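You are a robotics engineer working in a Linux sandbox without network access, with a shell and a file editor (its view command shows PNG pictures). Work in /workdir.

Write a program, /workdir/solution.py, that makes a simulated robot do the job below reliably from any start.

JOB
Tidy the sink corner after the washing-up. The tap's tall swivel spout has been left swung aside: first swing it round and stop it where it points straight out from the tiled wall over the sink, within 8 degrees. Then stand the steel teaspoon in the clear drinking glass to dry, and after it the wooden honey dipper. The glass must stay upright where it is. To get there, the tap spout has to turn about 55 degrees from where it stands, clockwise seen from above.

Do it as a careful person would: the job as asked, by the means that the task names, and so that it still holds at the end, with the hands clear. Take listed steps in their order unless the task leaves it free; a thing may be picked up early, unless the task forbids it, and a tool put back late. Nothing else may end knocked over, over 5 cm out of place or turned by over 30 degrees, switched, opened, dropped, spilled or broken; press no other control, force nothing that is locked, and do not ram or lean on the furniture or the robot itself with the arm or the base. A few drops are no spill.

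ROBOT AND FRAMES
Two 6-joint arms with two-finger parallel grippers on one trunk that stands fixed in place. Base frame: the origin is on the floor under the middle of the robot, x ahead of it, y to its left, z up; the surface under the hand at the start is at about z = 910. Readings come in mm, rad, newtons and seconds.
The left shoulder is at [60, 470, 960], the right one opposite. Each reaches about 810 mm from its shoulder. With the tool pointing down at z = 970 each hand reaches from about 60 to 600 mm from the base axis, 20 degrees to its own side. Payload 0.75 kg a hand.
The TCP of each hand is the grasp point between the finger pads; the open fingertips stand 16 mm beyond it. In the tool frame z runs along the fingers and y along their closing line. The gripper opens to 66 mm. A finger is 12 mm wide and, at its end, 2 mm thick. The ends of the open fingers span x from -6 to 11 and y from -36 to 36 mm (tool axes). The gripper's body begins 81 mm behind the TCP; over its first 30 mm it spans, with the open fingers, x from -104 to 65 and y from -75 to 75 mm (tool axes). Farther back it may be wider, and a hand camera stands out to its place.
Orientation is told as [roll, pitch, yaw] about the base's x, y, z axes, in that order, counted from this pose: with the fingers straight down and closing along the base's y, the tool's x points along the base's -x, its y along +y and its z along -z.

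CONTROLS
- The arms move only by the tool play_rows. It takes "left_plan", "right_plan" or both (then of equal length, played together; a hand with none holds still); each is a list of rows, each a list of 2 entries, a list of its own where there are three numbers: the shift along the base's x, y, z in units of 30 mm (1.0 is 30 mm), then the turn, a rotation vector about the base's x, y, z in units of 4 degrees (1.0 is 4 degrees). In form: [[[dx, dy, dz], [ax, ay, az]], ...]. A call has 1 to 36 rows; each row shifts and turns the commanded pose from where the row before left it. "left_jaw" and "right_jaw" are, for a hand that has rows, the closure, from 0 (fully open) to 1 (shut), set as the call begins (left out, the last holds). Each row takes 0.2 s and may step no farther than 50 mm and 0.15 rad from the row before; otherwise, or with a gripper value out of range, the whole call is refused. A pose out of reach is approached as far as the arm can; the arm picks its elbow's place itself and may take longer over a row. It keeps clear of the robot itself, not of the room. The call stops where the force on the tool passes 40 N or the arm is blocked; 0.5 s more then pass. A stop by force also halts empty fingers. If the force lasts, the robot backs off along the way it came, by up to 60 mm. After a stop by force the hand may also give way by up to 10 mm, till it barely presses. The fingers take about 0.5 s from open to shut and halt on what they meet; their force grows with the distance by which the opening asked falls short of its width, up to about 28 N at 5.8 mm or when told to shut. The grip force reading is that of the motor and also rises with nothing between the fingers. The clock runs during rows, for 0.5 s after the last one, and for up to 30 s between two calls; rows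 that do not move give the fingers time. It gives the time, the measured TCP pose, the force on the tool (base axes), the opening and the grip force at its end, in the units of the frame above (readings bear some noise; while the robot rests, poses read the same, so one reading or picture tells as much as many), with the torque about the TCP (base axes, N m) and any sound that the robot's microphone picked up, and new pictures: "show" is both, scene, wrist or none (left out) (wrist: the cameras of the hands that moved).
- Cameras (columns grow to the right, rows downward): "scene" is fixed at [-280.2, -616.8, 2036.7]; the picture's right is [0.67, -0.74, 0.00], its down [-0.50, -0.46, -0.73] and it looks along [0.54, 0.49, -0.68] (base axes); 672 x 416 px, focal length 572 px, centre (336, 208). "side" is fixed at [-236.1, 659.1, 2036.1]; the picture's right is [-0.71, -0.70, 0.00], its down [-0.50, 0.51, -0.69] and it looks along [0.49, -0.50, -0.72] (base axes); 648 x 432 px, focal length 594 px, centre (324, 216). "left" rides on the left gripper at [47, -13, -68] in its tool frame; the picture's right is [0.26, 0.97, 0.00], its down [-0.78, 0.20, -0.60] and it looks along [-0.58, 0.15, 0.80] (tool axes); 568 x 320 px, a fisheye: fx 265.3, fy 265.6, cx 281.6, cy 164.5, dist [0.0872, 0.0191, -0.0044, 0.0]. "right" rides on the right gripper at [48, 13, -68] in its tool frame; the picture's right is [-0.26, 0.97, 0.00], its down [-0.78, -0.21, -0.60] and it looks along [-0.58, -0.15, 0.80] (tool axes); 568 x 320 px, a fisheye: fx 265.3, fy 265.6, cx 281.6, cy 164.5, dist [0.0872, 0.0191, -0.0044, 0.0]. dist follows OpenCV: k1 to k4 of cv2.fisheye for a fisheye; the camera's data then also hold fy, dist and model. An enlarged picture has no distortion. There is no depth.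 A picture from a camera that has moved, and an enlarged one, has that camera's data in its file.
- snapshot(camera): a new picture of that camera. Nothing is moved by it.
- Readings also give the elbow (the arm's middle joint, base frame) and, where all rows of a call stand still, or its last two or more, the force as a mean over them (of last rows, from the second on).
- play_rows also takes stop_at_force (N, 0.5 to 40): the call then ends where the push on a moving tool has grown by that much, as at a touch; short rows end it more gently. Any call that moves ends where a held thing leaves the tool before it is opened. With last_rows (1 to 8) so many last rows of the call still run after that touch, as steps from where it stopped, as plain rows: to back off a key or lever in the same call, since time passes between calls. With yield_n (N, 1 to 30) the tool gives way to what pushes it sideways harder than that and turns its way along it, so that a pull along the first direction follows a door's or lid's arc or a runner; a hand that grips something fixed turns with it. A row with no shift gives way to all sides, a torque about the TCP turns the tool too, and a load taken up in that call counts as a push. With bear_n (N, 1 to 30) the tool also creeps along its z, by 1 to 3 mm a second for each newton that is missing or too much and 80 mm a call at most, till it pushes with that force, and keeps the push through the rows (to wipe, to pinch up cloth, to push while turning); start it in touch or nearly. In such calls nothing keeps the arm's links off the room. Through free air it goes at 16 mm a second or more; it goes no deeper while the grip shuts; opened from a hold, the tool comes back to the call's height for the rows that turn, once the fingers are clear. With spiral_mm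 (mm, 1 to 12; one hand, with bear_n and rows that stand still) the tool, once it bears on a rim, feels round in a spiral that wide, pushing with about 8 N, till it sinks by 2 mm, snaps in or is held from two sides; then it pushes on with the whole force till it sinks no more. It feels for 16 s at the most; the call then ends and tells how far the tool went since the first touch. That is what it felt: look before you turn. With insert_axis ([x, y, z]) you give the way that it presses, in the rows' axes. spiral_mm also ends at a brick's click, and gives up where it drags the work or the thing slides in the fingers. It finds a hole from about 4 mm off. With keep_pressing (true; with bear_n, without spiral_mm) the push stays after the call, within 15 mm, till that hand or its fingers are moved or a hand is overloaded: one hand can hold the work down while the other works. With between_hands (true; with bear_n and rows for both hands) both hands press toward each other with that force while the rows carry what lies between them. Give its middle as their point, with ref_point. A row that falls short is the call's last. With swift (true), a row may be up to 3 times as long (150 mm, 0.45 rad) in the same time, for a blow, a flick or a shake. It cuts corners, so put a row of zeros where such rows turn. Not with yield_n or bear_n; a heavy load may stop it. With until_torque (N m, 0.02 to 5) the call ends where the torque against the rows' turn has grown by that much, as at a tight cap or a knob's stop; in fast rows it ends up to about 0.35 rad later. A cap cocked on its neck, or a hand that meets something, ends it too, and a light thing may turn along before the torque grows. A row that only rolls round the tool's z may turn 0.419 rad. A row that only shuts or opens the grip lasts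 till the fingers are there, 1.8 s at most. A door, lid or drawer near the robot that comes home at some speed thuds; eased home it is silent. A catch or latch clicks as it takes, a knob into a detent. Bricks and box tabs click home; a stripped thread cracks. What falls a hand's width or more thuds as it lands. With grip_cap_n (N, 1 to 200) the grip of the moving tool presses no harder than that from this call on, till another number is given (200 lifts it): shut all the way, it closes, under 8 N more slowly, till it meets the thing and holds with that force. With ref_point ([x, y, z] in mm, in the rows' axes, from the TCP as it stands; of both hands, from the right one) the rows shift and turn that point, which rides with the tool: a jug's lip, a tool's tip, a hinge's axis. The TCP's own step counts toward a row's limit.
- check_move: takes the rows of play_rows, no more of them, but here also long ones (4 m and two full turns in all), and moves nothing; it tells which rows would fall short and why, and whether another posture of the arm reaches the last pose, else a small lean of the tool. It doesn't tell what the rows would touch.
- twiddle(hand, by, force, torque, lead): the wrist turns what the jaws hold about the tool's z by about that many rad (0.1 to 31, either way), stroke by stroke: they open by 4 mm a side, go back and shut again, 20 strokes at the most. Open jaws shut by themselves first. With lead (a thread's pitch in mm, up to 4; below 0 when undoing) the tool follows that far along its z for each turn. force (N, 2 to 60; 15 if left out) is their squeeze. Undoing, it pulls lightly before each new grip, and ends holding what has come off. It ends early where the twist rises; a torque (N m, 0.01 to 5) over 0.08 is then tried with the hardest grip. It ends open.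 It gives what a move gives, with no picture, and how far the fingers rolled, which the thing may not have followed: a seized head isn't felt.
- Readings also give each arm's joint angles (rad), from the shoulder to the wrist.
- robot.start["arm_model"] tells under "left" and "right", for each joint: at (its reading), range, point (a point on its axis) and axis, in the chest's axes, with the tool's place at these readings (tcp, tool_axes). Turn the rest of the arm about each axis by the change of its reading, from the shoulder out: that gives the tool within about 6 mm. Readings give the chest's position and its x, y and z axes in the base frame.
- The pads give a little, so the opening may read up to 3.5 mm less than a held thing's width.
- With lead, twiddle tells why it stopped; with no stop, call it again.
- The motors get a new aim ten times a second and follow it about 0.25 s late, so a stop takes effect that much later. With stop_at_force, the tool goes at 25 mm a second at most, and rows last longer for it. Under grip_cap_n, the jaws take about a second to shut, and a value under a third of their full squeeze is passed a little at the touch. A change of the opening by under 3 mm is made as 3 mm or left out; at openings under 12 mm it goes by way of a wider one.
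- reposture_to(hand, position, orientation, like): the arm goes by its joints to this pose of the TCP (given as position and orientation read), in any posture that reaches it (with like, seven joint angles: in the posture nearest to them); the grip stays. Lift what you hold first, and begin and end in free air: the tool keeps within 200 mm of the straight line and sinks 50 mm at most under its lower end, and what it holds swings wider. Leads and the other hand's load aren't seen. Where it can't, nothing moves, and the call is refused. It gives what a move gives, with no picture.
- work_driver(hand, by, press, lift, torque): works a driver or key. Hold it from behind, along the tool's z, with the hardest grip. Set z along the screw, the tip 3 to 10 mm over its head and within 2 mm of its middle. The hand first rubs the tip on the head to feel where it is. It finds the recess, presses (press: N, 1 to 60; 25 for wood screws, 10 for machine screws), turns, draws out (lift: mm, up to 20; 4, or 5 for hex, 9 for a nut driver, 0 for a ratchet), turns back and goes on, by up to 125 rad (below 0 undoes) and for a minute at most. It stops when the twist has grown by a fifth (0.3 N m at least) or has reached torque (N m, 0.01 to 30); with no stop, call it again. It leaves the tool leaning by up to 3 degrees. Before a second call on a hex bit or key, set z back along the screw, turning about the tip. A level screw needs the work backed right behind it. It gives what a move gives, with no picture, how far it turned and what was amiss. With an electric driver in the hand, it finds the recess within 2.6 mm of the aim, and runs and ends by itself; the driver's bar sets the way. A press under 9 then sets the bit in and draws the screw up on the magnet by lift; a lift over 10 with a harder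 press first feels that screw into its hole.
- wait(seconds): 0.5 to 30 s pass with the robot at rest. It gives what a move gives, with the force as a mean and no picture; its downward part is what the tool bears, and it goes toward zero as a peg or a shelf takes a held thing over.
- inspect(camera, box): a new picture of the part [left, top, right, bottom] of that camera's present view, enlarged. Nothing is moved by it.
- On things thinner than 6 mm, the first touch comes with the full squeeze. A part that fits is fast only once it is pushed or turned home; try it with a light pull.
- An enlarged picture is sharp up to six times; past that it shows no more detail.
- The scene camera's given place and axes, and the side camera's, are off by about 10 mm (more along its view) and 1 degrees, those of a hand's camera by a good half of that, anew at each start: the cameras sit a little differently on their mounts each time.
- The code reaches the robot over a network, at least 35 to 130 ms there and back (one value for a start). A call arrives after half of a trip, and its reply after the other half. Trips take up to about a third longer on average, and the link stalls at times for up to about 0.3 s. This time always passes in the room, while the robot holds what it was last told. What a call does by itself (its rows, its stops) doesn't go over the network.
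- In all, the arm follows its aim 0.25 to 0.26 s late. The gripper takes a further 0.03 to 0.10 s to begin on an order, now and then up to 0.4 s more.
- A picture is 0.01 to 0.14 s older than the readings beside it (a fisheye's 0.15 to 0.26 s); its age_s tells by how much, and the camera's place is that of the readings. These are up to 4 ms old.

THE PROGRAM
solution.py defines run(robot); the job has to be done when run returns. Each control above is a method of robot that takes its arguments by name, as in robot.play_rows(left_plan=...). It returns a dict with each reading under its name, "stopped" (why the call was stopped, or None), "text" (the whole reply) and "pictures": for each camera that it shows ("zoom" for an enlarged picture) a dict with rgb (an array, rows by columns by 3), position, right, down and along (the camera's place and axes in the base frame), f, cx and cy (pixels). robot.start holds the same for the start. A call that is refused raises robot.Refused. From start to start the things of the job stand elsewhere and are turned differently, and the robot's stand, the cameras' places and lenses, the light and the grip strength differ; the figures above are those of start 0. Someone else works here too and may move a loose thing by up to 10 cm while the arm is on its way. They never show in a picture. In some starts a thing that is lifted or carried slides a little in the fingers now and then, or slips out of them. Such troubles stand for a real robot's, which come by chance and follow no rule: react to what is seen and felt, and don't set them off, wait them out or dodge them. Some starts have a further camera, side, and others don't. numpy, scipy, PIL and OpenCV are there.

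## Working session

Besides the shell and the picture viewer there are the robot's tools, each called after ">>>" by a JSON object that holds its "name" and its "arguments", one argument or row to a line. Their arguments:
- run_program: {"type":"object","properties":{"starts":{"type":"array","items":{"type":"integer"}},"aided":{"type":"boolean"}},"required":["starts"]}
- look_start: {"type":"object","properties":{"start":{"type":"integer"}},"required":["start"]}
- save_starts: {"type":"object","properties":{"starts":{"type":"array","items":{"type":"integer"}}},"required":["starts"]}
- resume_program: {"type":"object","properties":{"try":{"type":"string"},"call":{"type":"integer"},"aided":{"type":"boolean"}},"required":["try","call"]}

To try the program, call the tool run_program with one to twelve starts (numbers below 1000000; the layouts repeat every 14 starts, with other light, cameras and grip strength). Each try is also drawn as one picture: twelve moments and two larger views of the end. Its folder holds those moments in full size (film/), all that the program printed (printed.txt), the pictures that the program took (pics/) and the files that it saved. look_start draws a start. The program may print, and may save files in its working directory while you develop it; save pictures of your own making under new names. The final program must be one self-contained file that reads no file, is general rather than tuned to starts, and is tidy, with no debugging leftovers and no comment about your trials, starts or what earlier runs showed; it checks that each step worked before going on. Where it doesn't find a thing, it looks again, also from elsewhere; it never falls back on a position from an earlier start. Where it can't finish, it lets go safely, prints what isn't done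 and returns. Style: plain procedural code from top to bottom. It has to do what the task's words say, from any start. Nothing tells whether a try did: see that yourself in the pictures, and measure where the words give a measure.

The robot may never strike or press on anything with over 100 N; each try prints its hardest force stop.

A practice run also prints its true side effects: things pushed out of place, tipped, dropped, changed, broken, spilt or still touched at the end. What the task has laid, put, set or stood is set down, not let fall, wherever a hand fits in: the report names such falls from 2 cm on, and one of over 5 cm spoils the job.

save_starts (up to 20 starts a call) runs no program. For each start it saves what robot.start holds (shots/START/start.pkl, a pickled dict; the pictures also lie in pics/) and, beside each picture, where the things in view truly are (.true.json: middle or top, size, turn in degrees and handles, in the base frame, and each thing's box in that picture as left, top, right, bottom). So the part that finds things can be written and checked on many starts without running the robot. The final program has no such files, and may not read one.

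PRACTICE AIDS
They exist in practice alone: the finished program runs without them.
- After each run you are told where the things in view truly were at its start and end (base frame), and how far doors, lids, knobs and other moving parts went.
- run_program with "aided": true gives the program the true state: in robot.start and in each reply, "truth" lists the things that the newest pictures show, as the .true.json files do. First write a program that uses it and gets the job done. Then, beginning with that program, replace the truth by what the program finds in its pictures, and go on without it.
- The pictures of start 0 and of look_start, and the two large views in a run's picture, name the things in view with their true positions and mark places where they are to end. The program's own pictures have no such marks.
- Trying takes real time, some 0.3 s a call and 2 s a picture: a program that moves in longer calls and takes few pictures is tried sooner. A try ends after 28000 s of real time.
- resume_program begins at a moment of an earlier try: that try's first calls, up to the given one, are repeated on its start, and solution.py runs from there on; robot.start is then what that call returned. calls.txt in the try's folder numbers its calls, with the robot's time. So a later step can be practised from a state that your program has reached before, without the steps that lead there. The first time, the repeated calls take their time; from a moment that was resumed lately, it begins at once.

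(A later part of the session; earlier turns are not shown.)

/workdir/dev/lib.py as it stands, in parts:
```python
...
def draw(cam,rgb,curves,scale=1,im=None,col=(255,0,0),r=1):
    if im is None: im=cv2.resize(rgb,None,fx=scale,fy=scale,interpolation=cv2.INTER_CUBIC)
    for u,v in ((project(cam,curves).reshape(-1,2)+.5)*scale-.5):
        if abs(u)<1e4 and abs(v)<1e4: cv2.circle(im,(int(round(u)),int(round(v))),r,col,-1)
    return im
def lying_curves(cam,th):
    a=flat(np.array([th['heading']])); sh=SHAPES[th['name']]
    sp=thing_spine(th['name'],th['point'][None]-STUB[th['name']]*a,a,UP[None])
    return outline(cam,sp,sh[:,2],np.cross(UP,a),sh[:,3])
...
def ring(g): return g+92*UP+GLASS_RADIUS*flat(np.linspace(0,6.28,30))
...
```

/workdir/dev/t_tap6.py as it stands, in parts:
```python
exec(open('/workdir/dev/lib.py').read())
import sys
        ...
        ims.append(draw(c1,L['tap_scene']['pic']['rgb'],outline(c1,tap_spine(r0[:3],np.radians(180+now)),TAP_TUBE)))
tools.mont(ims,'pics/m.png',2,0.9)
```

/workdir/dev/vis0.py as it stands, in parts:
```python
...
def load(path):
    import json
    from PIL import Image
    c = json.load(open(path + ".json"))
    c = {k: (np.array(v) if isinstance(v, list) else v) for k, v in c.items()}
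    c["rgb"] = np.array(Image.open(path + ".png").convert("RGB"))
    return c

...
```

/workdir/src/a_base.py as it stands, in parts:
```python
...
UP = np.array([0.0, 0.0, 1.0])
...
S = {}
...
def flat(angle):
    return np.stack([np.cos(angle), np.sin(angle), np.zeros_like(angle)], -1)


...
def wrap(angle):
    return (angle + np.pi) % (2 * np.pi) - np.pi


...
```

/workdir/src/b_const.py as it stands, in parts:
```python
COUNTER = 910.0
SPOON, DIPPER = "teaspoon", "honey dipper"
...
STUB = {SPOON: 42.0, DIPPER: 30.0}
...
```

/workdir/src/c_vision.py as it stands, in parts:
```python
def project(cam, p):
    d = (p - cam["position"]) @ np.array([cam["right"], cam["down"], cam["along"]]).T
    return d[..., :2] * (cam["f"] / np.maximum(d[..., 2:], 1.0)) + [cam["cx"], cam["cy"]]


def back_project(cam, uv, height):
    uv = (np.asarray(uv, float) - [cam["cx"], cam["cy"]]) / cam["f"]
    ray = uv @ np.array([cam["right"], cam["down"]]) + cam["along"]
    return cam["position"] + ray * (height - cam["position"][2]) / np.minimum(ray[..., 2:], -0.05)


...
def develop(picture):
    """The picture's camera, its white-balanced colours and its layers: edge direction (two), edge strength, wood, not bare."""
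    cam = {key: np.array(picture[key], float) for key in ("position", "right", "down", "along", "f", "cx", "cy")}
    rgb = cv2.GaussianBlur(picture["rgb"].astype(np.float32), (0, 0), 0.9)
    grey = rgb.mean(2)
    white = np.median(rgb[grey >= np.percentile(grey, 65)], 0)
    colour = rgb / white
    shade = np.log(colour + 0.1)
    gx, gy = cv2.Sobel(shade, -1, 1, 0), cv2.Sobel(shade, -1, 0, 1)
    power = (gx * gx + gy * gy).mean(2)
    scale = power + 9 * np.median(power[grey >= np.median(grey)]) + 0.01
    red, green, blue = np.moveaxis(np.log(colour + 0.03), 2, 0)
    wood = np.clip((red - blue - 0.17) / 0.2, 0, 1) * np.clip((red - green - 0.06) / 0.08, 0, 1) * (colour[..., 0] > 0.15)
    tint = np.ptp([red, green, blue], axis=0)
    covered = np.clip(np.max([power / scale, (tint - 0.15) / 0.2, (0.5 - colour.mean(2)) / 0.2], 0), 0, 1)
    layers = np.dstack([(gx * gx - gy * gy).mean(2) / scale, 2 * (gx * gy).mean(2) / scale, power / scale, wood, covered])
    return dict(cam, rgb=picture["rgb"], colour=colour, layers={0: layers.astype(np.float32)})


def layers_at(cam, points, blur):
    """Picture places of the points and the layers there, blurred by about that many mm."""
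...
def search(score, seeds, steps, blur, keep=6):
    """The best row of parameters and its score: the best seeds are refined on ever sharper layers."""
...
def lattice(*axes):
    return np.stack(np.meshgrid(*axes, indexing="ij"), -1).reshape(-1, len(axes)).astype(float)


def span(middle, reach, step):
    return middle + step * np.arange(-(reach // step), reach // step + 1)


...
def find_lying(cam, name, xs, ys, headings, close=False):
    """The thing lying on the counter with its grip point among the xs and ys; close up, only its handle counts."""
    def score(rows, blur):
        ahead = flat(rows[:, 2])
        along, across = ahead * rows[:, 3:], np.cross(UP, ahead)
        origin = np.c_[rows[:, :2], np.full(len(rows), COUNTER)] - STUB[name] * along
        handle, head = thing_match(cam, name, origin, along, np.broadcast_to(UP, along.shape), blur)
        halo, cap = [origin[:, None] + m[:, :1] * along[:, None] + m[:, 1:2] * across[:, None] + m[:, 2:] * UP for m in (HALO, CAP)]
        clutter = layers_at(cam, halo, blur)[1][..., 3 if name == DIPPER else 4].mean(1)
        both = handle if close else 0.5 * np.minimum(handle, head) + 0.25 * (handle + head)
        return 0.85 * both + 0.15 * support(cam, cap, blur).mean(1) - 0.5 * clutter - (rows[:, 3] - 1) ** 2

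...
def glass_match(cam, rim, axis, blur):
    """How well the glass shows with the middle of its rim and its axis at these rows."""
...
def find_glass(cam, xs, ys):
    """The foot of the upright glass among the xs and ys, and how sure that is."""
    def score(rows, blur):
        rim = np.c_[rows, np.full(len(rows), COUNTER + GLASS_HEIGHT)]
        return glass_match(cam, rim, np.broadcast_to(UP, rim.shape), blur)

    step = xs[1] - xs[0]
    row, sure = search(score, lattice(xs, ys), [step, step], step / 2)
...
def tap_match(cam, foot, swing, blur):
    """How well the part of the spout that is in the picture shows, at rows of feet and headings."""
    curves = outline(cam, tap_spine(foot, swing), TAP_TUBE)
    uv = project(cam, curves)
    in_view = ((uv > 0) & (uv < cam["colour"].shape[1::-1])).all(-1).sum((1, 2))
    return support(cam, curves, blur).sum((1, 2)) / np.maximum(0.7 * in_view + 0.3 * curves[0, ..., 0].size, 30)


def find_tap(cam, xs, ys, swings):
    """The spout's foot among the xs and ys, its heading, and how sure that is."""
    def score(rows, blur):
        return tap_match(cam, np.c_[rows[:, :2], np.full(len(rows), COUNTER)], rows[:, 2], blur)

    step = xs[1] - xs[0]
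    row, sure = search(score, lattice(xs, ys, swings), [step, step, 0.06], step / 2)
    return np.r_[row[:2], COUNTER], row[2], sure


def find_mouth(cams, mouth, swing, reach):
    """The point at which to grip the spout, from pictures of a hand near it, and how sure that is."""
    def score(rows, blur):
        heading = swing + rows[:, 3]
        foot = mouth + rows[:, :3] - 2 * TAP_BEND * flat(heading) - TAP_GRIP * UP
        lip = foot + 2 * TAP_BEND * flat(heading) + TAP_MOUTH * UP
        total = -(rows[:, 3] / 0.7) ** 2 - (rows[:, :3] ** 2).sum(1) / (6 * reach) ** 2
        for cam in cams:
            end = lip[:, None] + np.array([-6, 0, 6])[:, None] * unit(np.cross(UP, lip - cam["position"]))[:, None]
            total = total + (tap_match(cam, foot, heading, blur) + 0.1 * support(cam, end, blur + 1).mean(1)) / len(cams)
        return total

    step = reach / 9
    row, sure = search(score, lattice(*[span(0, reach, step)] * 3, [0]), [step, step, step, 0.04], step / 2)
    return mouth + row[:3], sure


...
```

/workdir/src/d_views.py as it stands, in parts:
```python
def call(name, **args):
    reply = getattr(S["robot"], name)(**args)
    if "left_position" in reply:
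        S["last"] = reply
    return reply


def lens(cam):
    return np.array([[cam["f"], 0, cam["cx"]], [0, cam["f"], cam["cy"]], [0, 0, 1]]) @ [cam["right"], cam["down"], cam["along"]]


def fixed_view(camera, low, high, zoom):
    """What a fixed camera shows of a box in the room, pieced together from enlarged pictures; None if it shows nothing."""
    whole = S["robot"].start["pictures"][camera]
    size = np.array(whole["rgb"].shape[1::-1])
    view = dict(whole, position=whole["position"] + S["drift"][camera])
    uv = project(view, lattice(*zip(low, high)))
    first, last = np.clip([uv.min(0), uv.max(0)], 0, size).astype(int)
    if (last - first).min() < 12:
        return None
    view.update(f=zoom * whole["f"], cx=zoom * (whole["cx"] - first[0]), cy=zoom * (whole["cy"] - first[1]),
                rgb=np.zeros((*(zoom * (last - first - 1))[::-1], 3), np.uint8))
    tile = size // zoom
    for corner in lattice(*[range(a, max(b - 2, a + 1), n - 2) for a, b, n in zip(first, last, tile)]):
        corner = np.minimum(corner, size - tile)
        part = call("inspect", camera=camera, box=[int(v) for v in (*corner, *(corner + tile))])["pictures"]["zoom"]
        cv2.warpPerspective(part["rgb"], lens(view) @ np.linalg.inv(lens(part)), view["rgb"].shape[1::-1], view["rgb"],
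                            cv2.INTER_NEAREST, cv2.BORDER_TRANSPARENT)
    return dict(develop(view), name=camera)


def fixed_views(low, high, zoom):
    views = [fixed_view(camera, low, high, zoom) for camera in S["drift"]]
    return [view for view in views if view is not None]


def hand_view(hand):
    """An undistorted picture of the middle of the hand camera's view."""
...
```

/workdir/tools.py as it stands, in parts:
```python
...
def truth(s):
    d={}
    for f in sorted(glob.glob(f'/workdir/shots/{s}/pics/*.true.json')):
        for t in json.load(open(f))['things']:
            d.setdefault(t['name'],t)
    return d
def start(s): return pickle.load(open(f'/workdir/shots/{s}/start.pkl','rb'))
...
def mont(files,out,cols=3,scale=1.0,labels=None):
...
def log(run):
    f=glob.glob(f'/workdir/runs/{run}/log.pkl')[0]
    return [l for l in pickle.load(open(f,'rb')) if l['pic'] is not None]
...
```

>>> {"name": "run_program", "arguments": {
  "starts": [14,15,16,18,19,21,22,24],
  "aided": true
}}

```text
start 14: the program ran to its end; ended at 3 s after 13 calls; force stops 0; side effects: none; picture: runs/007_start14/film.png
truly, at the start (base frame, mm): tap spout middle [733.0, 231.0, 1182.0], turned to 55.0 degrees (shut 0.0, open 60.0); teaspoon middle [283.0, -112.0, 917.0], turned -109.0 degrees; tumbler middle [438.0, -77.0, 956.0], turned -24.0 degrees; honey dipper middle [435.0, -266.0, 922.0], turned -173.0 degrees; mini oven temperature dial middle [411.0, 733.0, 1102.0], turned to 0.0 degrees (shut 0.0, open 270.0); tea towel middle [488.0, -423.0, 913.0], its own corners [[313.0, -321.0, 911.0], [316.0, -326.0, 913.0], [322.0, -324.0, 914.0], [327.0, -324.0, 916.0]], 27% lying open; mini oven timer dial middle [411.0, 733.0, 1004.0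], turned to 0.0 degrees (shut 0.0, open 270.0)
truly, at the end (base frame, mm): tap spout middle [733.0, 231.0, 1182.0], turned to 55.0 degrees (shut 0.0, open 60.0); teaspoon middle [283.0, -112.0, 917.0], turned -109.0 degrees; tumbler middle [438.0, -77.0, 956.0], turned -24.0 degrees; honey dipper middle [435.0, -266.0, 922.0], turned -173.0 degrees; mini oven temperature dial middle [411.0, 733.0, 1102.0], turned to 0.0 degrees (shut 0.0, open 270.0); tea towel middle [488.0, -423.0, 913.0], its own corners [[313.0, -321.0, 911.0], [316.0, -326.0, 913.0], [322.0, -324.0, 914.0], [327.0, -324.0, 916.0]], 27% lying open; mini oven timer dial middle [411.0, 733.0, 1004.0], turned to 0.0 degrees (shut 0.0, open 270.0)
truly, parts that move: tap spout turns from 0 (shut) to 60 (open) degrees: 55 at the start, 55 to 55 on the way, 55 at the end; mini oven temperature dial turns from 0 (shut) to 270 (open) degrees: 0 at the start, 0 to 0 on the way, 0 at the end; mini oven timer dial turns from 0 (shut) to 270 (open) degrees: 0 at the start, 0 to 0 on the way, 0 at the end

start 15: the program ran to its end; ended at 2 s after 13 calls; force stops 0; side effects: none; picture: runs/007_start15/film.png
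truly, at the start (base frame, mm): tap spout middle [733.0, 281.0, 1182.0], turned to 55.0 degrees (shut 0.0, open 60.0); teaspoon middle [264.0, 28.0, 917.0], turned -81.0 degrees; tumbler middle [358.0, 22.0, 956.0], turned 50.0 degrees; honey dipper middle [368.0, -120.0, 922.0], turned -158.0 degrees; tea towel middle [488.0, -373.0, 913.0], its own corners [[313.0, -271.0, 911.0], [316.0, -276.0, 913.0], [322.0, -274.0, 914.0], [327.0, -274.0, 916.0]], 27% lying open; mini oven temperature dial middle [411.0, 784.0, 1102.0], turned to 0.0 degrees (shut 0.0, open 270.0); mini oven timer dial middle [411.0, 784.0, 1004.0], turned to 0.0 degrees (shut 0.0, open 270.0)
truly, at the end (base frame, mm): tap spout middle [733.0, 281.0, 1182.0], turned to 55.0 degrees (shut 0.0, open 60.0); teaspoon middle [264.0, 28.0, 917.0], turned -81.0 degrees; tumbler middle [358.0, 22.0, 956.0], turned 50.0 degrees; honey dipper middle [368.0, -120.0, 922.0], turned -158.0 degrees; tea towel middle [488.0, -373.0, 913.0], its own corners [[313.0, -271.0, 911.0], [316.0, -276.0, 913.0], [322.0, -274.0, 914.0], [327.0, -274.0, 916.0]], 27% lying open; mini oven temperature dial middle [411.0, 784.0, 1102.0], turned to 0.0 degrees (shut 0.0, open 270.0); mini oven timer dial middle [411.0, 784.0, 1004.0], turned to 0.0 degrees (shut 0.0, open 270.0)
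truly, parts that move: tap spout turns from 0 (shut) to 60 (open) degrees: 55 at the start, 55 to 55 on the way, 55 at the end; mini oven temperature dial turns from 0 (shut) to 270 (open) degrees: 0 at the start, 0 to 0 on the way, 0 at the end; mini oven timer dial turns from 0 (shut) to 270 (open) degrees: 0 at the start, 0 to 0 on the way, 0 at the end

start 16: the program ran to its end; ended at 3 s after 16 calls; force stops 0; side effects: none; picture: runs/007_start16/film.png
truly, at the start (base frame, mm): tap spout middle [733.0, 281.0, 1182.0], turned to 55.0 degrees (shut 0.0, open 60.0); teaspoon middle [269.0, -125.0, 917.0], turned 54.0 degrees; tumbler middle [271.0, 40.0, 956.0], turned 125.0 degrees; honey dipper middle [428.0, -113.0, 922.0], turned -87.0 degrees; tea towel middle [488.0, -373.0, 913.0], its own corners [[313.0, -271.0, 911.0], [316.0, -276.0, 913.0], [322.0, -274.0, 914.0], [327.0, -274.0, 916.0]], 27% lying open; mini oven timer dial middle [411.0, 784.0, 1004.0], turned to 0.0 degrees (shut 0.0, open 270.0)
truly, at the end (base frame, mm): tap spout middle [733.0, 281.0, 1182.0], turned to 55.0 degrees (shut 0.0, open 60.0); teaspoon middle [269.0, -125.0, 917.0], turned 54.0 degrees; tumbler middle [271.0, 40.0, 956.0], turned 125.0 degrees; honey dipper middle [428.0, -113.0, 922.0], turned -87.0 degrees; tea towel middle [488.0, -373.0, 913.0], its own corners [[313.0, -271.0, 911.0], [316.0, -276.0, 913.0], [322.0, -274.0, 914.0], [327.0, -274.0, 916.0]], 27% lying open; mini oven timer dial middle [411.0, 784.0, 1004.0], turned to 0.0 degrees (shut 0.0, open 270.0)
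truly, parts that move: tap spout turns from 0 (shut) to 60 (open) degrees: 55 at the start, 55 to 55 on the way, 55 at the end; mini oven timer dial turns from 0 (shut) to 270 (open) degrees: 0 at the start, 0 to 0 on the way, 0 at the end

start 18: the program ran to its end; ended at 3 s after 13 calls; force stops 0; side effects: none; picture: runs/007_start18/film.png
truly, at the start (base frame, mm): tap spout middle [733.0, 281.0, 1182.0], turned to 55.0 degrees (shut 0.0, open 60.0); teaspoon middle [433.0, -148.0, 917.0], turned 12.0 degrees; tumbler middle [590.0, 12.0, 956.0], turned -42.0 degrees; honey dipper middle [632.0, -191.0, 922.0], turned -22.0 degrees; tea towel middle [488.0, -373.0, 913.0], its own corners [[313.0, -271.0, 911.0], [316.0, -276.0, 913.0], [322.0, -274.0, 914.0], [327.0, -274.0, 916.0]], 27% lying open; mini oven temperature dial middle [411.0, 784.0, 1102.0], turned to 0.0 degrees (shut 0.0, open 270.0); mini oven timer dial middle [411.0, 784.0, 1004.0], turned to 0.0 degrees (shut 0.0, open 270.0)
truly, at the end (base frame, mm): tap spout middle [733.0, 281.0, 1182.0], turned to 55.0 degrees (shut 0.0, open 60.0); teaspoon middle [433.0, -148.0, 917.0], turned 12.0 degrees; tumbler middle [590.0, 12.0, 956.0], turned -42.0 degrees; honey dipper middle [632.0, -191.0, 922.0], turned -22.0 degrees; tea towel middle [488.0, -373.0, 913.0], its own corners [[313.0, -271.0, 911.0], [316.0, -276.0, 913.0], [322.0, -274.0, 914.0], [327.0, -274.0, 916.0]], 27% lying open; mini oven temperature dial middle [411.0, 784.0, 1102.0], turned to 0.0 degrees (shut 0.0, open 270.0); mini oven timer dial middle [411.0, 784.0, 1004.0], turned to 0.0 degrees (shut 0.0, open 270.0)
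truly, parts that move: tap spout turns from 0 (shut) to 60 (open) degrees: 55 at the start, 55 to 55 on the way, 55 at the end; mini oven temperature dial turns from 0 (shut) to 270 (open) degrees: 0 at the start, 0 to 0 on the way, 0 at the end; mini oven timer dial turns from 0 (shut) to 270 (open) degrees: 0 at the start, 0 to 0 on the way, 0 at the end

start 19: the program ran to its end; ended at 3 s after 14 calls; force stops 0; side effects: none; picture: runs/007_start19/film.png
truly, at the start (base frame, mm): tap spout middle [733.0, 281.0, 1182.0], turned to 55.0 degrees (shut 0.0, open 60.0); teaspoon middle [307.0, -153.0, 917.0], turned -40.0 degrees; tumbler middle [548.0, -1.0, 956.0], turned -61.0 degrees; honey dipper middle [512.0, -223.0, 922.0], turned 176.0 degrees; tea towel middle [488.0, -373.0, 913.0], its own corners [[313.0, -271.0, 911.0], [316.0, -276.0, 913.0], [322.0, -274.0, 914.0], [327.0, -274.0, 916.0]], 27% lying open; mini oven temperature dial middle [411.0, 784.0, 1102.0], turned to 0.0 degrees (shut 0.0, open 270.0); mini oven timer dial middle [411.0, 784.0, 1004.0], turned to 0.0 degrees (shut 0.0, open 270.0)
truly, at the end (base frame, mm): tap spout middle [733.0, 281.0, 1182.0], turned to 55.0 degrees (shut 0.0, open 60.0); teaspoon middle [307.0, -153.0, 917.0], turned -40.0 degrees; tumbler middle [548.0, -1.0, 956.0], turned -61.0 degrees; honey dipper middle [512.0, -223.0, 922.0], turned 176.0 degrees; tea towel middle [488.0, -373.0, 913.0], its own corners [[313.0, -271.0, 911.0], [316.0, -276.0, 913.0], [322.0, -274.0, 914.0], [327.0, -274.0, 916.0]], 27% lying open; mini oven temperature dial middle [411.0, 784.0, 1102.0], turned to 0.0 degrees (shut 0.0, open 270.0); mini oven timer dial middle [411.0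, 784.0, 1004.0], turned to 0.0 degrees (shut 0.0, open 270.0)
truly, parts that move: tap spout turns from 0 (shut) to 60 (open) degrees: 55 at the start, 55 to 55 on the way, 55 at the end; mini oven temperature dial turns from 0 (shut) to 270 (open) degrees: 0 at the start, 0 to 0 on the way, 0 at the end; mini oven timer dial turns from 0 (shut) to 270 (open) degrees: 0 at the start, 0 to 0 on the way, 0 at the end

start 21: the program ran to its end; ended at 3 s after 16 calls; force stops 0; side effects: none; picture: runs/007_start21/film.png
truly, at the start (base frame, mm): tap spout middle [733.0, 281.0, 1182.0], turned to 55.0 degrees (shut 0.0, open 60.0); teaspoon middle [402.0, -160.0, 917.0], turned 145.0 degrees; tumbler middle [414.0, -29.0, 956.0], turned -38.0 degrees; honey dipper middle [593.0, -228.0, 922.0], turned -174.0 degrees; tea towel middle [488.0, -373.0, 913.0], its own corners [[313.0, -271.0, 911.0], [316.0, -276.0, 913.0], [322.0, -274.0, 914.0], [327.0, -274.0, 916.0]], 27% lying open; mini oven timer dial middle [411.0, 784.0, 1004.0], turned to 0.0 degrees (shut 0.0, open 270.0)
truly, at the end (base frame, mm): tap spout middle [733.0, 281.0, 1182.0], turned to 55.0 degrees (shut 0.0, open 60.0); teaspoon middle [402.0, -160.0, 917.0], turned 145.0 degrees; tumbler middle [414.0, -29.0, 956.0], turned -38.0 degrees; honey dipper middle [593.0, -228.0, 922.0], turned -174.0 degrees; tea towel middle [488.0, -373.0, 913.0], its own corners [[313.0, -271.0, 911.0], [316.0, -276.0, 913.0], [322.0, -274.0, 914.0], [327.0, -274.0, 916.0]], 27% lying open; mini oven timer dial middle [411.0, 784.0, 1004.0], turned to 0.0 degrees (shut 0.0, open 270.0)
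truly, parts that move: tap spout turns from 0 (shut) to 60 (open) degrees: 55 at the start, 55 to 55 on the way, 55 at the end; mini oven timer dial turns from 0 (shut) to 270 (open) degrees: 0 at the start, 0 to 0 on the way, 0 at the end

start 22: the program ran to its end; ended at 2 s after 13 calls; force stops 0; side effects: none; picture: runs/007_start22/film.png
truly, at the start (base frame, mm): tap spout middle [733.0, 231.0, 1182.0], turned to 55.0 degrees (shut 0.0, open 60.0); teaspoon middle [294.0, -25.0, 917.0], turned 6.0 degrees; tumbler middle [455.0, -24.0, 956.0], turned 44.0 degrees; honey dipper middle [399.0, -233.0, 922.0], turned 50.0 degrees; mini oven temperature dial middle [411.0, 733.0, 1102.0], turned to 0.0 degrees (shut 0.0, open 270.0); tea towel middle [488.0, -423.0, 913.0], its own corners [[313.0, -321.0, 911.0], [316.0, -326.0, 913.0], [322.0, -324.0, 914.0], [327.0, -324.0, 916.0]], 27% lying open; mini oven timer dial middle [411.0, 733.0, 1004.0], turned to 0.0 degrees (shut 0.0, open 270.0)
truly, at the end (base frame, mm): tap spout middle [733.0, 231.0, 1182.0], turned to 55.0 degrees (shut 0.0, open 60.0); teaspoon middle [294.0, -25.0, 917.0], turned 6.0 degrees; tumbler middle [455.0, -24.0, 956.0], turned 44.0 degrees; honey dipper middle [399.0, -233.0, 922.0], turned 50.0 degrees; mini oven temperature dial middle [411.0, 733.0, 1102.0], turned to 0.0 degrees (shut 0.0, open 270.0); tea towel middle [488.0, -423.0, 913.0], its own corners [[313.0, -321.0, 911.0], [316.0, -326.0, 913.0], [322.0, -324.0, 914.0], [327.0, -324.0, 916.0]], 27% lying open; mini oven timer dial middle [411.0, 733.0, 1004.0], turned to 0.0 degrees (shut 0.0, open 270.0)
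truly, parts that move: tap spout turns from 0 (shut) to 60 (open) degrees: 55 at the start, 55 to 55 on the way, 55 at the end; mini oven temperature dial turns from 0 (shut) to 270 (open) degrees: 0 at the start, 0 to 0 on the way, 0 at the end; mini oven timer dial turns from 0 (shut) to 270 (open) degrees: 0 at the start, 0 to 0 on the way, 0 at the end

start 24: the program ran to its end; ended at 2 s after 13 calls; force stops 0; side effects: none; picture: runs/007_start24/film.png
truly, at the start (base frame, mm): tap spout middle [733.0, 281.0, 1182.0], turned to 55.0 degrees (shut 0.0, open 60.0); teaspoon middle [282.0, -126.0, 917.0], turned 4.0 degrees; tumbler middle [484.0, -88.0, 956.0], turned 82.0 degrees; honey dipper middle [452.0, -167.0, 922.0], turned 173.0 degrees; tea towel middle [488.0, -373.0, 913.0], its own corners [[313.0, -271.0, 911.0], [316.0, -276.0, 913.0], [322.0, -274.0, 914.0], [327.0, -274.0, 916.0]], 27% lying open; mini oven temperature dial middle [411.0, 784.0, 1102.0], turned to 0.0 degrees (shut 0.0, open 270.0); mini oven timer dial middle [411.0, 784.0, 1004.0], turned to 0.0 degrees (shut 0.0, open 270.0)
truly, at the end (base frame, mm): tap spout middle [733.0, 281.0, 1182.0], turned to 55.0 degrees (shut 0.0, open 60.0); teaspoon middle [282.0, -126.0, 917.0], turned 4.0 degrees; tumbler middle [484.0, -88.0, 956.0], turned 82.0 degrees; honey dipper middle [452.0, -167.0, 922.0], turned 173.0 degrees; tea towel middle [488.0, -373.0, 913.0], its own corners [[313.0, -271.0, 911.0], [316.0, -276.0, 913.0], [322.0, -274.0, 914.0], [327.0, -274.0, 916.0]], 27% lying open; mini oven temperature dial middle [411.0, 784.0, 1102.0], turned to 0.0 degrees (shut 0.0, open 270.0); mini oven timer dial middle [411.0, 784.0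, 1004.0], turned to 0.0 degrees (shut 0.0, open 270.0)
truly, parts that move: tap spout turns from 0 (shut) to 60 (open) degrees: 55 at the start, 55 to 55 on the way, 55 at the end; mini oven temperature dial turns from 0 (shut) to 270 (open) degrees: 0 at the start, 0 to 0 on the way, 0 at the end; mini oven timer dial turns from 0 (shut) to 270 (open) degrees: 0 at the start, 0 to 0 on the way, 0 at the end
```

```bash
cd /workdir && python - <<'EOF'
p='/workdir/src/c_vision.py'; s=open(p).read()
s=s.replace('''        return glass_match(cam, rim, np.broadcast_to(UP, rim.shape), blur)

    step = xs[1] - xs[0]''','''        inside = rim[:, None] + np.array([(0, 0, -88), (0, 0, -60), (0, 0, -30), (0, 0, 0)])
        return glass_match(cam, rim, np.broadcast_to(UP, rim.shape), blur) - 0.3 * layers_at(cam, inside, 5)[1][..., 5].mean(1)

    step = xs[1] - xs[0]''')
s=s.replace('''power / scale, wood, covered])''','''power / scale, wood, covered, leaf])''')
s=s.replace('''    tint = np.ptp''','''    leaf = np.clip((green - np.maximum(red, blue) - 0.05) / 0.06, 0, 1)
    tint = np.ptp''')
s=s.replace("edge strength, wood, not bare.","edge strength, wood, not bare, green.")
old=s[s.index("def find_tap("):s.index("def find_mouth(")]
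new='''def find_tap(cam, xs, ys, swing):
    """The spout's foot among the xs and ys as this camera places it, its heading near the given one, and how sure that is."""
    def score(rows, blur):
        doubt = ((rows[:, 2] - COUNTER) / 200) ** 2 + ((rows[:, 3] - swing) / 0.5) ** 2
        return tap_match(cam, rows[:, :3], rows[:, 3], blur) - doubt

    x, y = search(score, lattice(xs, ys, [COUNTER], span(swing, 0.2, 0.1)), [6, 6, 1, 0.06], 3)[0][:2]
    row, sure = search(score, lattice(span(x, 20, 4), span(y, 20, 4), span(COUNTER, 28, 4), [swing]), [3, 3, 3, 0.04], 2.5, keep=3)
    return row[:3], row[3], sure


'''
s=s.replace(old,new)
open(p,'w').write(s)
EOF
cat > dev/t_survey.py <<'EOF'
exec(open('/workdir/dev/lib.py').read())
ims=[];lab=[]
for f in sorted(glob.glob('runs/007_*/views.pkl')):
    D=pickle.load(open(f,'rb')); s=int(f.split('start')[1].split('/')[0]); T=tools.truth(s)
    for v in D['V']:
        c=develop(v); t0=time.time()
        g,sg=find_glass(c,span(500,300,5),span(-100,320,5)); t1=time.time()
        out=f"{s} {v['name']} {v['rgb'].shape[:2]} glass {(g-T['tumbler']['centre'])[:2].round()} {sg:.2f}"
        im=draw(c,v['rgb'],ring(g))
        for n in (DIPPER,SPOON):
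            th=find_lying(c,n,span(480,280,5),span(-100,300,5),span(0,np.pi,0.1))
            h=np.radians(T[n]['yaw']); true=np.array(T[n]['centre'])+(STUB[n]-70)*flat(h)
            out+=f" | {n[:3]} {(th['point']-true)[:2].round()} {np.degrees(wrap(th['heading']-h)):.0f} {th['sure']:.2f}"
            draw(c,None,lying_curves(c,th),im=im)
        print(out,round(t1-t0,1),round(time.time()-t1,1))
        ims.append(cv2.resize(im,None,fx=400/max(im.shape),fy=400/max(im.shape),interpolation=cv2.INTER_AREA));lab.append(f"{s} {v['name']}")
    for v in D['W']:
        c=develop(v); t0=time.time(); foot,sw,su=find_tap(c,span(780,120,6),span(300,200,6),np.radians(235))
        print('    tap',v['rgb'].shape[:2],(foot-T['tap spout']['pivot']+[0,0,92]).round(),round(np.degrees(sw)-235,1),round(su,2),round(time.time()-t0,1))
tools.mont(ims,'pics/m.png',4,1,lab)
EOF
python dev/t_survey.py
```

```text
14 scene (744, 1284) glass [  6. -10.] 0.81 | hon [ 5. -8.] -0 0.84 | tea [ 9. -6.] 0 0.63 0.7 27.9
14 side (957, 1167) glass [-5.  6.] 0.82 | hon [-7.  9.] 1 0.81 | tea [-3.  8.] 0 0.65 0.7 25.2
    tap (364, 384) [ 48.  14. -14.] 1.1 0.53 0.5
    tap (490, 516) [  4. -11. -15.] -1.0 0.72 0.5
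15 scene (669, 1077) glass [ 7. -8.] 0.72 | hon [ 9. -3.] 3 0.76 | tea [ 10. -11.] 1 0.62 0.4 23.6
15 side (900, 1245) glass [2. 6.] 0.89 | hon [2. 6.] 1 0.84 | tea [ -29. -322.] 178 0.28 0.7 29.2
    tap (406, 306) [-3. -7.  8.] 0.7 0.66 0.4
    tap (630, 520) [12. -8. -4.] 0.1 0.78 0.5
16 scene (849, 1062) glass [ -6. -26.] 0.85 | hon [ -5. -31.] 1 0.87 | tea [ -6. -34.] -1 0.57 0.4 24.0
16 side (921, 1236) glass [-10.  -9.] 0.80 | hon [-10. -10.] -0 0.85 | tea [-12. -15.] -0 0.60 0.4 26.0
    tap (484, 484) [ 10. -27.  -1.] 0.0 0.77 0.5
    tap (566, 534) [ -1. -10.  -2.] 0.2 0.67 0.5
18 scene (1086, 1257) glass [ 15. -13.] 0.80 | hon [ 14. -17.] -0 0.82 | tea [ 13. -18.] -1 0.68 0.7 29.6
18 side (762, 1062) glass [-4. 17.] 0.79 | hon [-6. 14.] 1 0.77 | tea [-7. 14.] 2 0.64 0.3 22.0
    tap (592, 658) [10. -5. 16.] 0.5 0.6 0.4
    tap (396, 314) [-4. 21. 10.] 0.0 0.59 0.3
19 scene (783, 1191) glass [-3.  7.] 0.86 | hon [-3. 10.] 1 0.86 | tea [-7. 11.] -0 0.59 0.3 23.4
19 side (882, 996) glass [-7. -0.] 0.81 | hon [-8. -2.] 1 0.81 | tea [-9. -5.] -0 0.65 0.4 24.9
    tap (488, 420) [-1. 16. -2.] -0.8 0.62 0.5
    tap (592, 524) [-5. -6. -5.] 0.2 0.66 0.5
21 scene (672, 1065) glass [13. -1.] 0.87 | hon [13. -5.] -1 0.84 | tea [12. -2.] -0 0.58 0.3 21.8
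21 side (1095, 1320) glass [ 2. -6.] 0.82 | hon [ 3. -7.] -0 0.78 | tea [ 3. -6.] 1 0.63 0.6 22.4
    tap (390, 346) [ 36.  21. -10.] -1.3 0.59 0.3
    tap (622, 566) [ 10. -11.  -5.] -0.8 0.7 0.4
22 scene (738, 1059) glass [-6. -2.] 0.84 | hon [-5.  1.] 1 0.84 | tea [-4. -4.] 4 0.49 0.3 23.7
22 side (984, 1176) glass [ 2. 13.] 0.85 | hon [ 2. 11.] 2 0.84 | tea [-1. 10.] -0 0.53 0.4 20.5
    tap (410, 330) [-12. -14.   8.] 0.5 0.55 0.3
    tap (480, 600) [ 3.  6. -4.] 0.5 0.65 0.4
24 scene (861, 1056) glass [34. 38.] 0.85 | hon [38. 41.] 0 0.84 | tea [44. 39.] -1 0.57 0.3 20.8
24 side (642, 1248) glass [10.  4.] 0.86 | hon [12.  4.] 3 0.78 | tea [8. 1.] 2 0.53 0.3 18.6
    tap (504, 502) [23. 32.  9.] 0.5 0.74 0.3
    tap (416, 404) [ 6. 12.  4.] 0.7 0.64 0.3
```

View /workdir/pics/m.png

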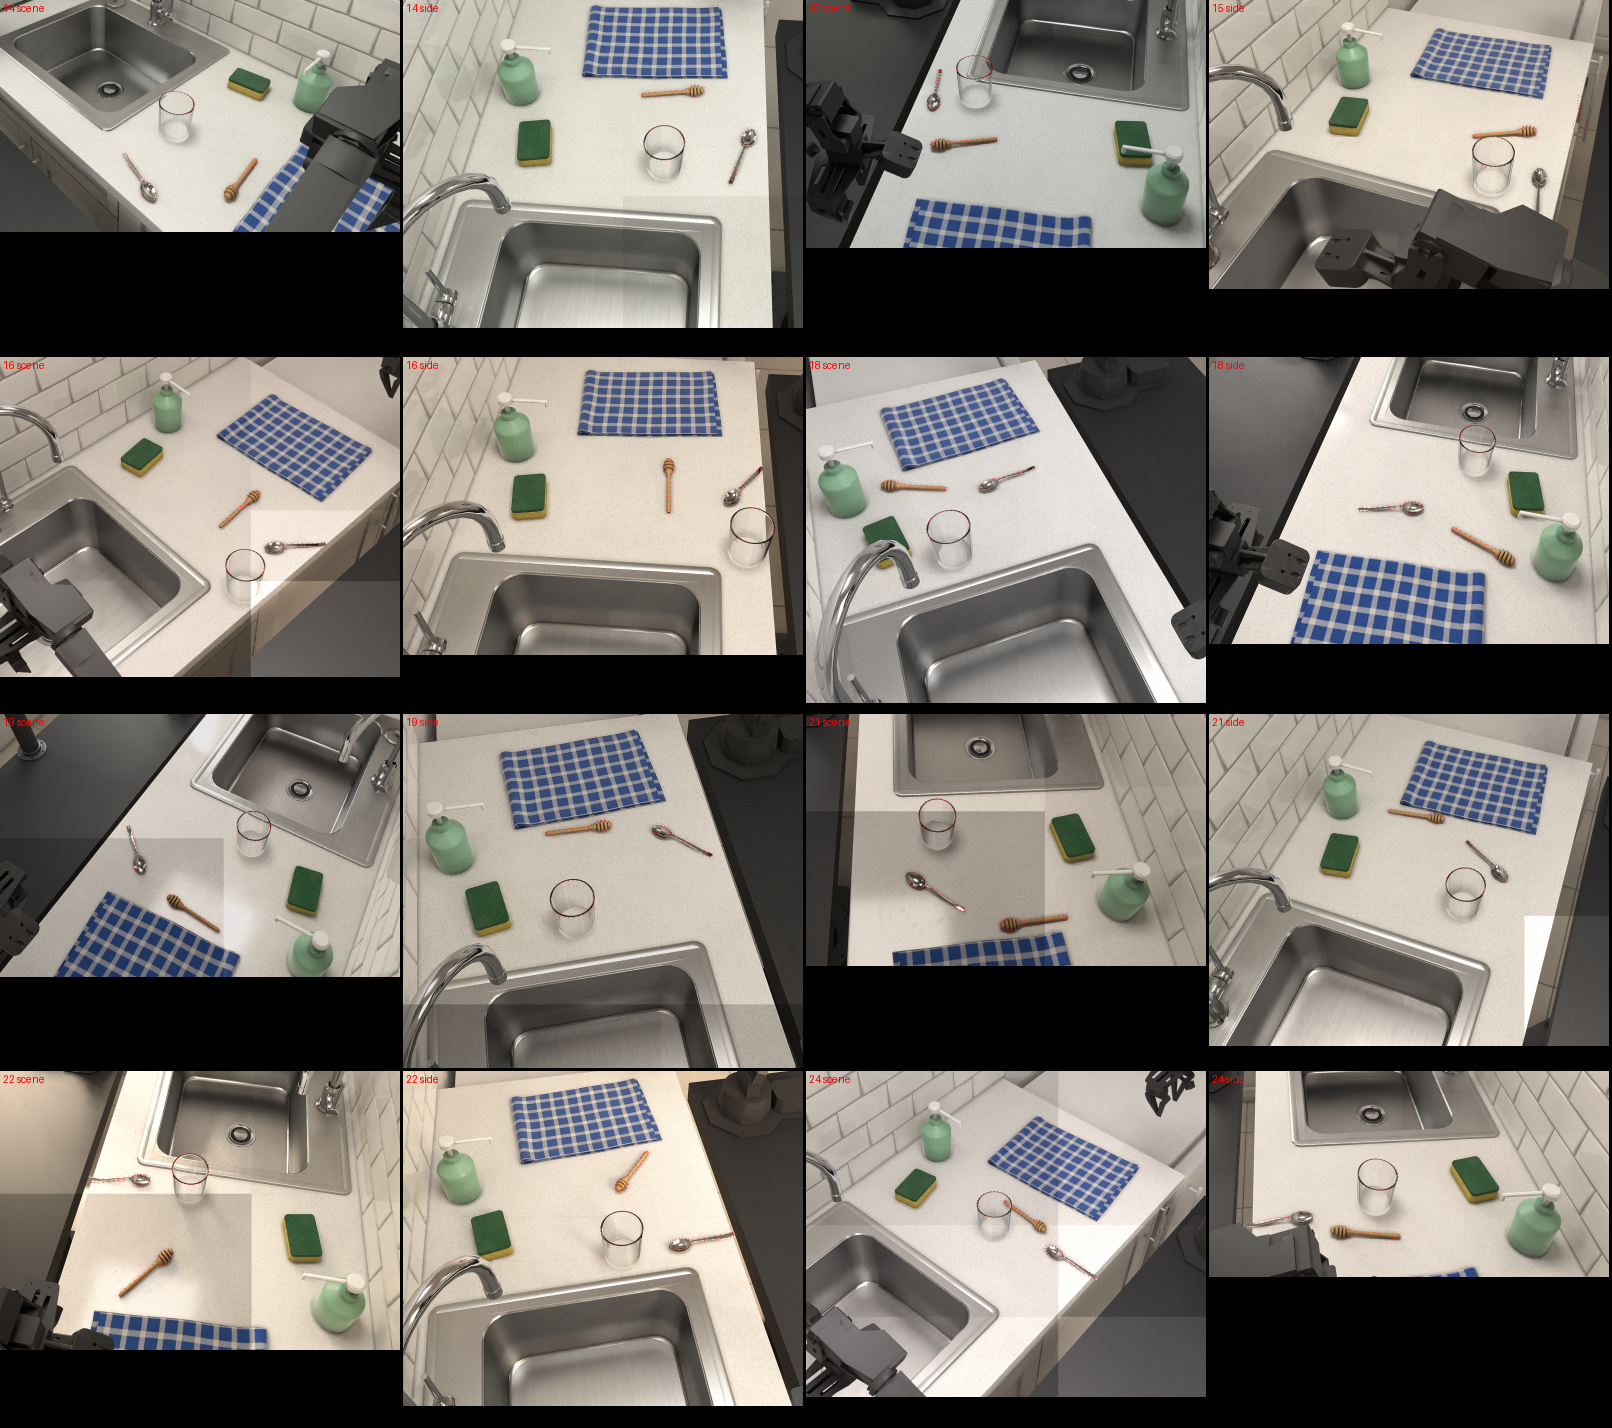

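```bash
cd /workdir && python - <<'EOF'
p='/workdir/src/d_views.py'; s=open(p).read()
old=s[s.index("def fixed_view("):s.index("def fixed_views(")]
new='''def fixed_view(camera, low, high, zoom):
    """What a fixed camera shows of a box in the room, pieced together from enlarged pictures; None if it shows nothing."""
    whole = S["robot"].start["pictures"][camera]
    size = np.array(whole["rgb"].shape[1::-1])
    view = dict(whole, position=whole["position"] + S["drift"][camera], rgb=None)
    uv = project(view, lattice(*zip(low, high)))
    first, last = np.clip([uv.min(0), uv.max(0)], 0, size).astype(int)
    if (last - first).min() < 12:
        return None
    view.update(f=zoom * whole["f"], cx=zoom * (whole["cx"] - first[0]), cy=zoom * (whole["cy"] - first[1]))
    counts = np.ceil((last - first) * zoom / size - 0.2).astype(int)
    tile = (last - first) / np.maximum(counts, 1)
    corners = first + tile * lattice(*map(range, counts)) if counts.max() > 1 else []
    for a, b in [(first, last)] + [(corner, corner + tile + 1) for corner in corners]:
        part = call("inspect", camera=camera, box=[int(v) for v in (*a, *np.minimum(b, size))])["pictures"]["zoom"]
        piece = cv2.warpPerspective(part["rgb"].astype(np.float32), lens(view) @ np.linalg.inv(lens(part)),
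                                    [int(v) for v in zoom * (last - first - 1)], flags=cv2.INTER_NEAREST, borderValue=[255] * 3)
        good = piece.max(2) < 250
        if view["rgb"] is None:
            view["rgb"] = piece
        elif good.any():
            view["rgb"][good] = piece[good] * np.median((view["rgb"][good] + 1) / (piece[good] + 1), 0)
    return dict(develop(view), name=camera)


'''
s=s.replace(old,new); open(p,'w').write(s)
p='/workdir/src/c_vision.py'; s=open(p).read()
s=s.replace('''    step = xs[1] - xs[0]
    steps = [step, step, headings[1] - headings[0], 0.06]
    (x, y, heading, _), sure = search(score, lattice(xs, ys, headings, [1]), steps, step / 2)
''','''    def promise(heading):
        ahead = flat(heading)
        marks = (PROBES[:, :1] - STUB[name]) * ahead + PROBES[:, 1:2] * np.cross(UP, ahead) + PROBES[:, 2:] * UP
        seen = layers_at(cam, places[:, None] + marks, step / 2)[1][..., layer]
        return seen[:, :2].min(1) + seen[:, 2] * (not close) - seen[:, 3:].mean(1)

    step, layer, places = xs[1] - xs[0], 3 if name == DIPPER else 4, lattice(xs, ys, [COUNTER])
    likely = np.argsort(-np.stack([promise(heading) for heading in headings], 1).ravel())[:18000]
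    steps = [step, step, headings[1] - headings[0], 0.06]
    (x, y, heading, _), sure = search(score, lattice(xs, ys, headings, [1])[likely], steps, step / 2)
''').replace("[..., 3 if name == DIPPER else 4].mean(1)","[..., layer].mean(1)")
s+='''

def find_bystanders(cam):
    """Upright cylinders (x, y, radius, top) round the tall soap bottle and the low sponge, known by their green."""
    green, bright = cam["layers"][0][..., 5] > 0.5, cam["colour"].mean(2)
    count, labels = cv2.connectedComponents(cv2.morphologyEx(green.astype(np.uint8), cv2.MORPH_OPEN, np.ones((5, 5))))
    posts = []
    for k in range(1, count):
        rows, columns = np.nonzero(labels == k)
        tall = np.median(bright[rows, columns]) > 0.42
        points = back_project(cam, np.c_[columns, rows], COUNTER + (55 if tall else 30))
        if len(rows) * (np.linalg.norm(points[0] - cam["position"]) / cam["f"]) ** 2 < 500:
            continue
        if tall:
            posts.append((*points.mean(0)[:2], 58, COUNTER + 170))
        else:
            posts += [(x, y, 14, COUNTER + 35) for x, y in 25 * np.unique(np.round(points[:, :2] / 25), axis=0)]
    return posts
'''
open(p,'w').write(s)
p='/workdir/src/b_const.py'; s=open(p).read()
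s=s.replace('''CAP = ''','''PROBES = np.array([(25, 0, 3), (65, 0, 8), (116, 0, 9), (25, -15, 3), (25, 15, 3), (65, -15, 8), (65, 15, 8)], float)
CAP = ''')
open(p,'w').write(s)
EOF
cat > dev/t_by.py <<'EOF'
exec(open('/workdir/dev/lib.py').read())
ims=[];lab=[]
for f in sorted(glob.glob('runs/007_*/views.pkl')):
    D=pickle.load(open(f,'rb')); s=int(f.split('start')[1].split('/')[0]); T=tools.truth(s); y0=T['tap spout']['pivot'][1]
    for v in D['V']:
        c=develop(v)
        green, bright = c["layers"][0][..., 5] > 0.5, c["colour"].mean(2)
        count, labels = cv2.connectedComponents(cv2.morphologyEx(green.astype(np.uint8), cv2.MORPH_OPEN, np.ones((5, 5))))
        print(s,v['name'],[(int((labels==k).sum()),round(float(np.median(bright[labels==k])),2),np.log(np.median(c['colour'][labels==k],0)+.03).round(2).tolist()) for k in range(1,count) if (labels==k).sum()>300],end=' ')
        P=np.array(find_bystanders(c)); print((P[P[:,2]>20][:,:2]-[768,y0-540]).round(),len(P))
        t0=time.time()
        out=''
        for n in (DIPPER,SPOON):
            th=find_lying(c,n,span(480,280,5),span(-100,300,5),span(0,np.pi,0.1))
            h=np.radians(T[n]['yaw']); true=np.array(T[n]['centre'])+(STUB[n]-70)*flat(h)
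            out+=f" | {n[:3]} {(th['point']-true)[:2].round()} {np.degrees(wrap(th['heading']-h)):.0f} {th['sure']:.2f}"
        print('      ',out,round(time.time()-t0,1))
EOF
python dev/t_by.py | sed 's/0000[0-9]*//g; s/9999[0-9]*//g'
```

```text
14 scene [(13525, 0.56, [-0.62, -0.4, -0.56]), (6109, 0.36, [-1.09, -0.75, -1.00])] [[-11. -19.]] 21
        | hon [ 5. -8.] -0 0.84 | tea [ 9. -6.] 0 0.63 3.4
14 side [(13546, 0.6, [-0.56, -0.34, -0.50]), (10576, 0.31, [-1.27, -0.82, -1.16])] [[-14.  14.]] 18
        | hon [-7.  9.] 1 0.81 | tea [-3.  8.] 0 0.65 3.6
15 scene [(7328, 0.32, [-1.24, -0.82, -1.12]), (16527, 0.46, [-0.8, -0.57, -0.75])] [[ 3. -4.]] 20
        | hon [ 9. -3.] 3 0.76 | tea [ 10. -11.] 1 0.62 2.6
15 side [(13208, 0.59, [-0.57, -0.33, -0.51]), (8397, 0.36, [-1.11, -0.75, -1.01])] [[-2.  8.]] 20
        | hon [2. 6.] 1 0.84 | tea [  98. -323.] 83 0.28 2.3
16 scene [(8046, 0.59, [-0.57, -0.34, -0.52]), (5182, 0.32, [-1.21, -0.81, -1.12])] [[ -3. -32.]] 19
        | hon [ -5. -31.] 1 0.87 | tea [ -6. -34.] -1 0.57 2.9
16 side [(15677, 0.59, [-0.56, -0.34, -0.52]), (11487, 0.32, [-1.24, -0.82, -1.14])] [[-8. -6.]] 20
        | hon [-10. -10.] -0 0.85 | tea [-12. -15.] -0 0.60 3.6
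18 scene [(19005, 0.58, [-0.6, -0.36, -0.52]), (7968, 0.31, [-1.26, -0.85, -1.15])] [[ 17. -11.]] 16
        | hon [ 14. -17.] -0 0.82 | tea [ 13. -18.] -1 0.68 2.5
18 side [(8209, 0.3, [-1.2, -0.86, -1.19]), (14175, 0.52, [-0.68, -0.47, -0.63])] [[-5.  8.]] 19
        | hon [-6. 14.] 1 0.77 | tea [-7. 14.] 2 0.64 3.0
19 scene [(10409, 0.29, [-1.36, -0.87, -1.24]), (11204, 0.57, [-0.61, -0.4, -0.56])] [[-3.  4.]] 18
        | hon [-3. 10.] 1 0.86 | tea [-7. 11.] -0 0.59 3.9
19 side [(12124, 0.62, [-0.51, -0.3, -0.46]), (9326, 0.3, [-1.33, -0.86, -1.23])] [[-9.  4.]] 19
        | hon [-8. -2.] 1 0.81 | tea [-9. -5.] -0 0.65 3.9
21 scene [(8556, 0.31, [-1.2, -0.81, -1.17]), (12296, 0.57, [-0.6, -0.38, -0.55])] [[  8. -16.]] 18
        | hon [13. -5.] -1 0.84 | tea [12. -2.] -0 0.58 2.5
21 side [(14735, 0.58, [-0.6, -0.36, -0.54]), (11455, 0.3, [-1.30, -0.86, -1.2])] [[-1. -1.]] 20
        | hon [ 3. -7.] -0 0.78 | tea [ 2. -5.] 1 0.62 3.1
22 scene [(9199, 0.31, [-1.30, -0.83, -1.19]), (12771, 0.61, [-0.51, -0.33, -0.5])] [[-13.  -7.]] 17
        | hon [-5.  1.] 1 0.84 | tea [-4. -4.] 4 0.49 3.3
22 side [(14978, 0.61, [-0.51, -0.31, -0.5]), (11297, 0.3, [-1.30, -0.87, -1.22])] [[-0. 23.]] 20
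        | hon [ 2. 11.] 2 0.84 | tea [-1. 10.] -0 0.53 2.2
24 scene [(8025, 0.61, [-0.55, -0.31, -0.47]), (5362, 0.31, [-1.25, -0.85, -1.14])] [[30. 45.]] 19
        | hon [38. 41.] 0 0.84 | tea [44. 39.] -1 0.57 2.8
24 side [(10841, 0.31, [-1.25, -0.83, -1.15]), (22410, 0.53, [-0.67, -0.44, -0.62])] [[8. 3.]] 20
        | hon [12.  4.] 3 0.78 | tea [9. 0.] 2 0.53 2.1
```

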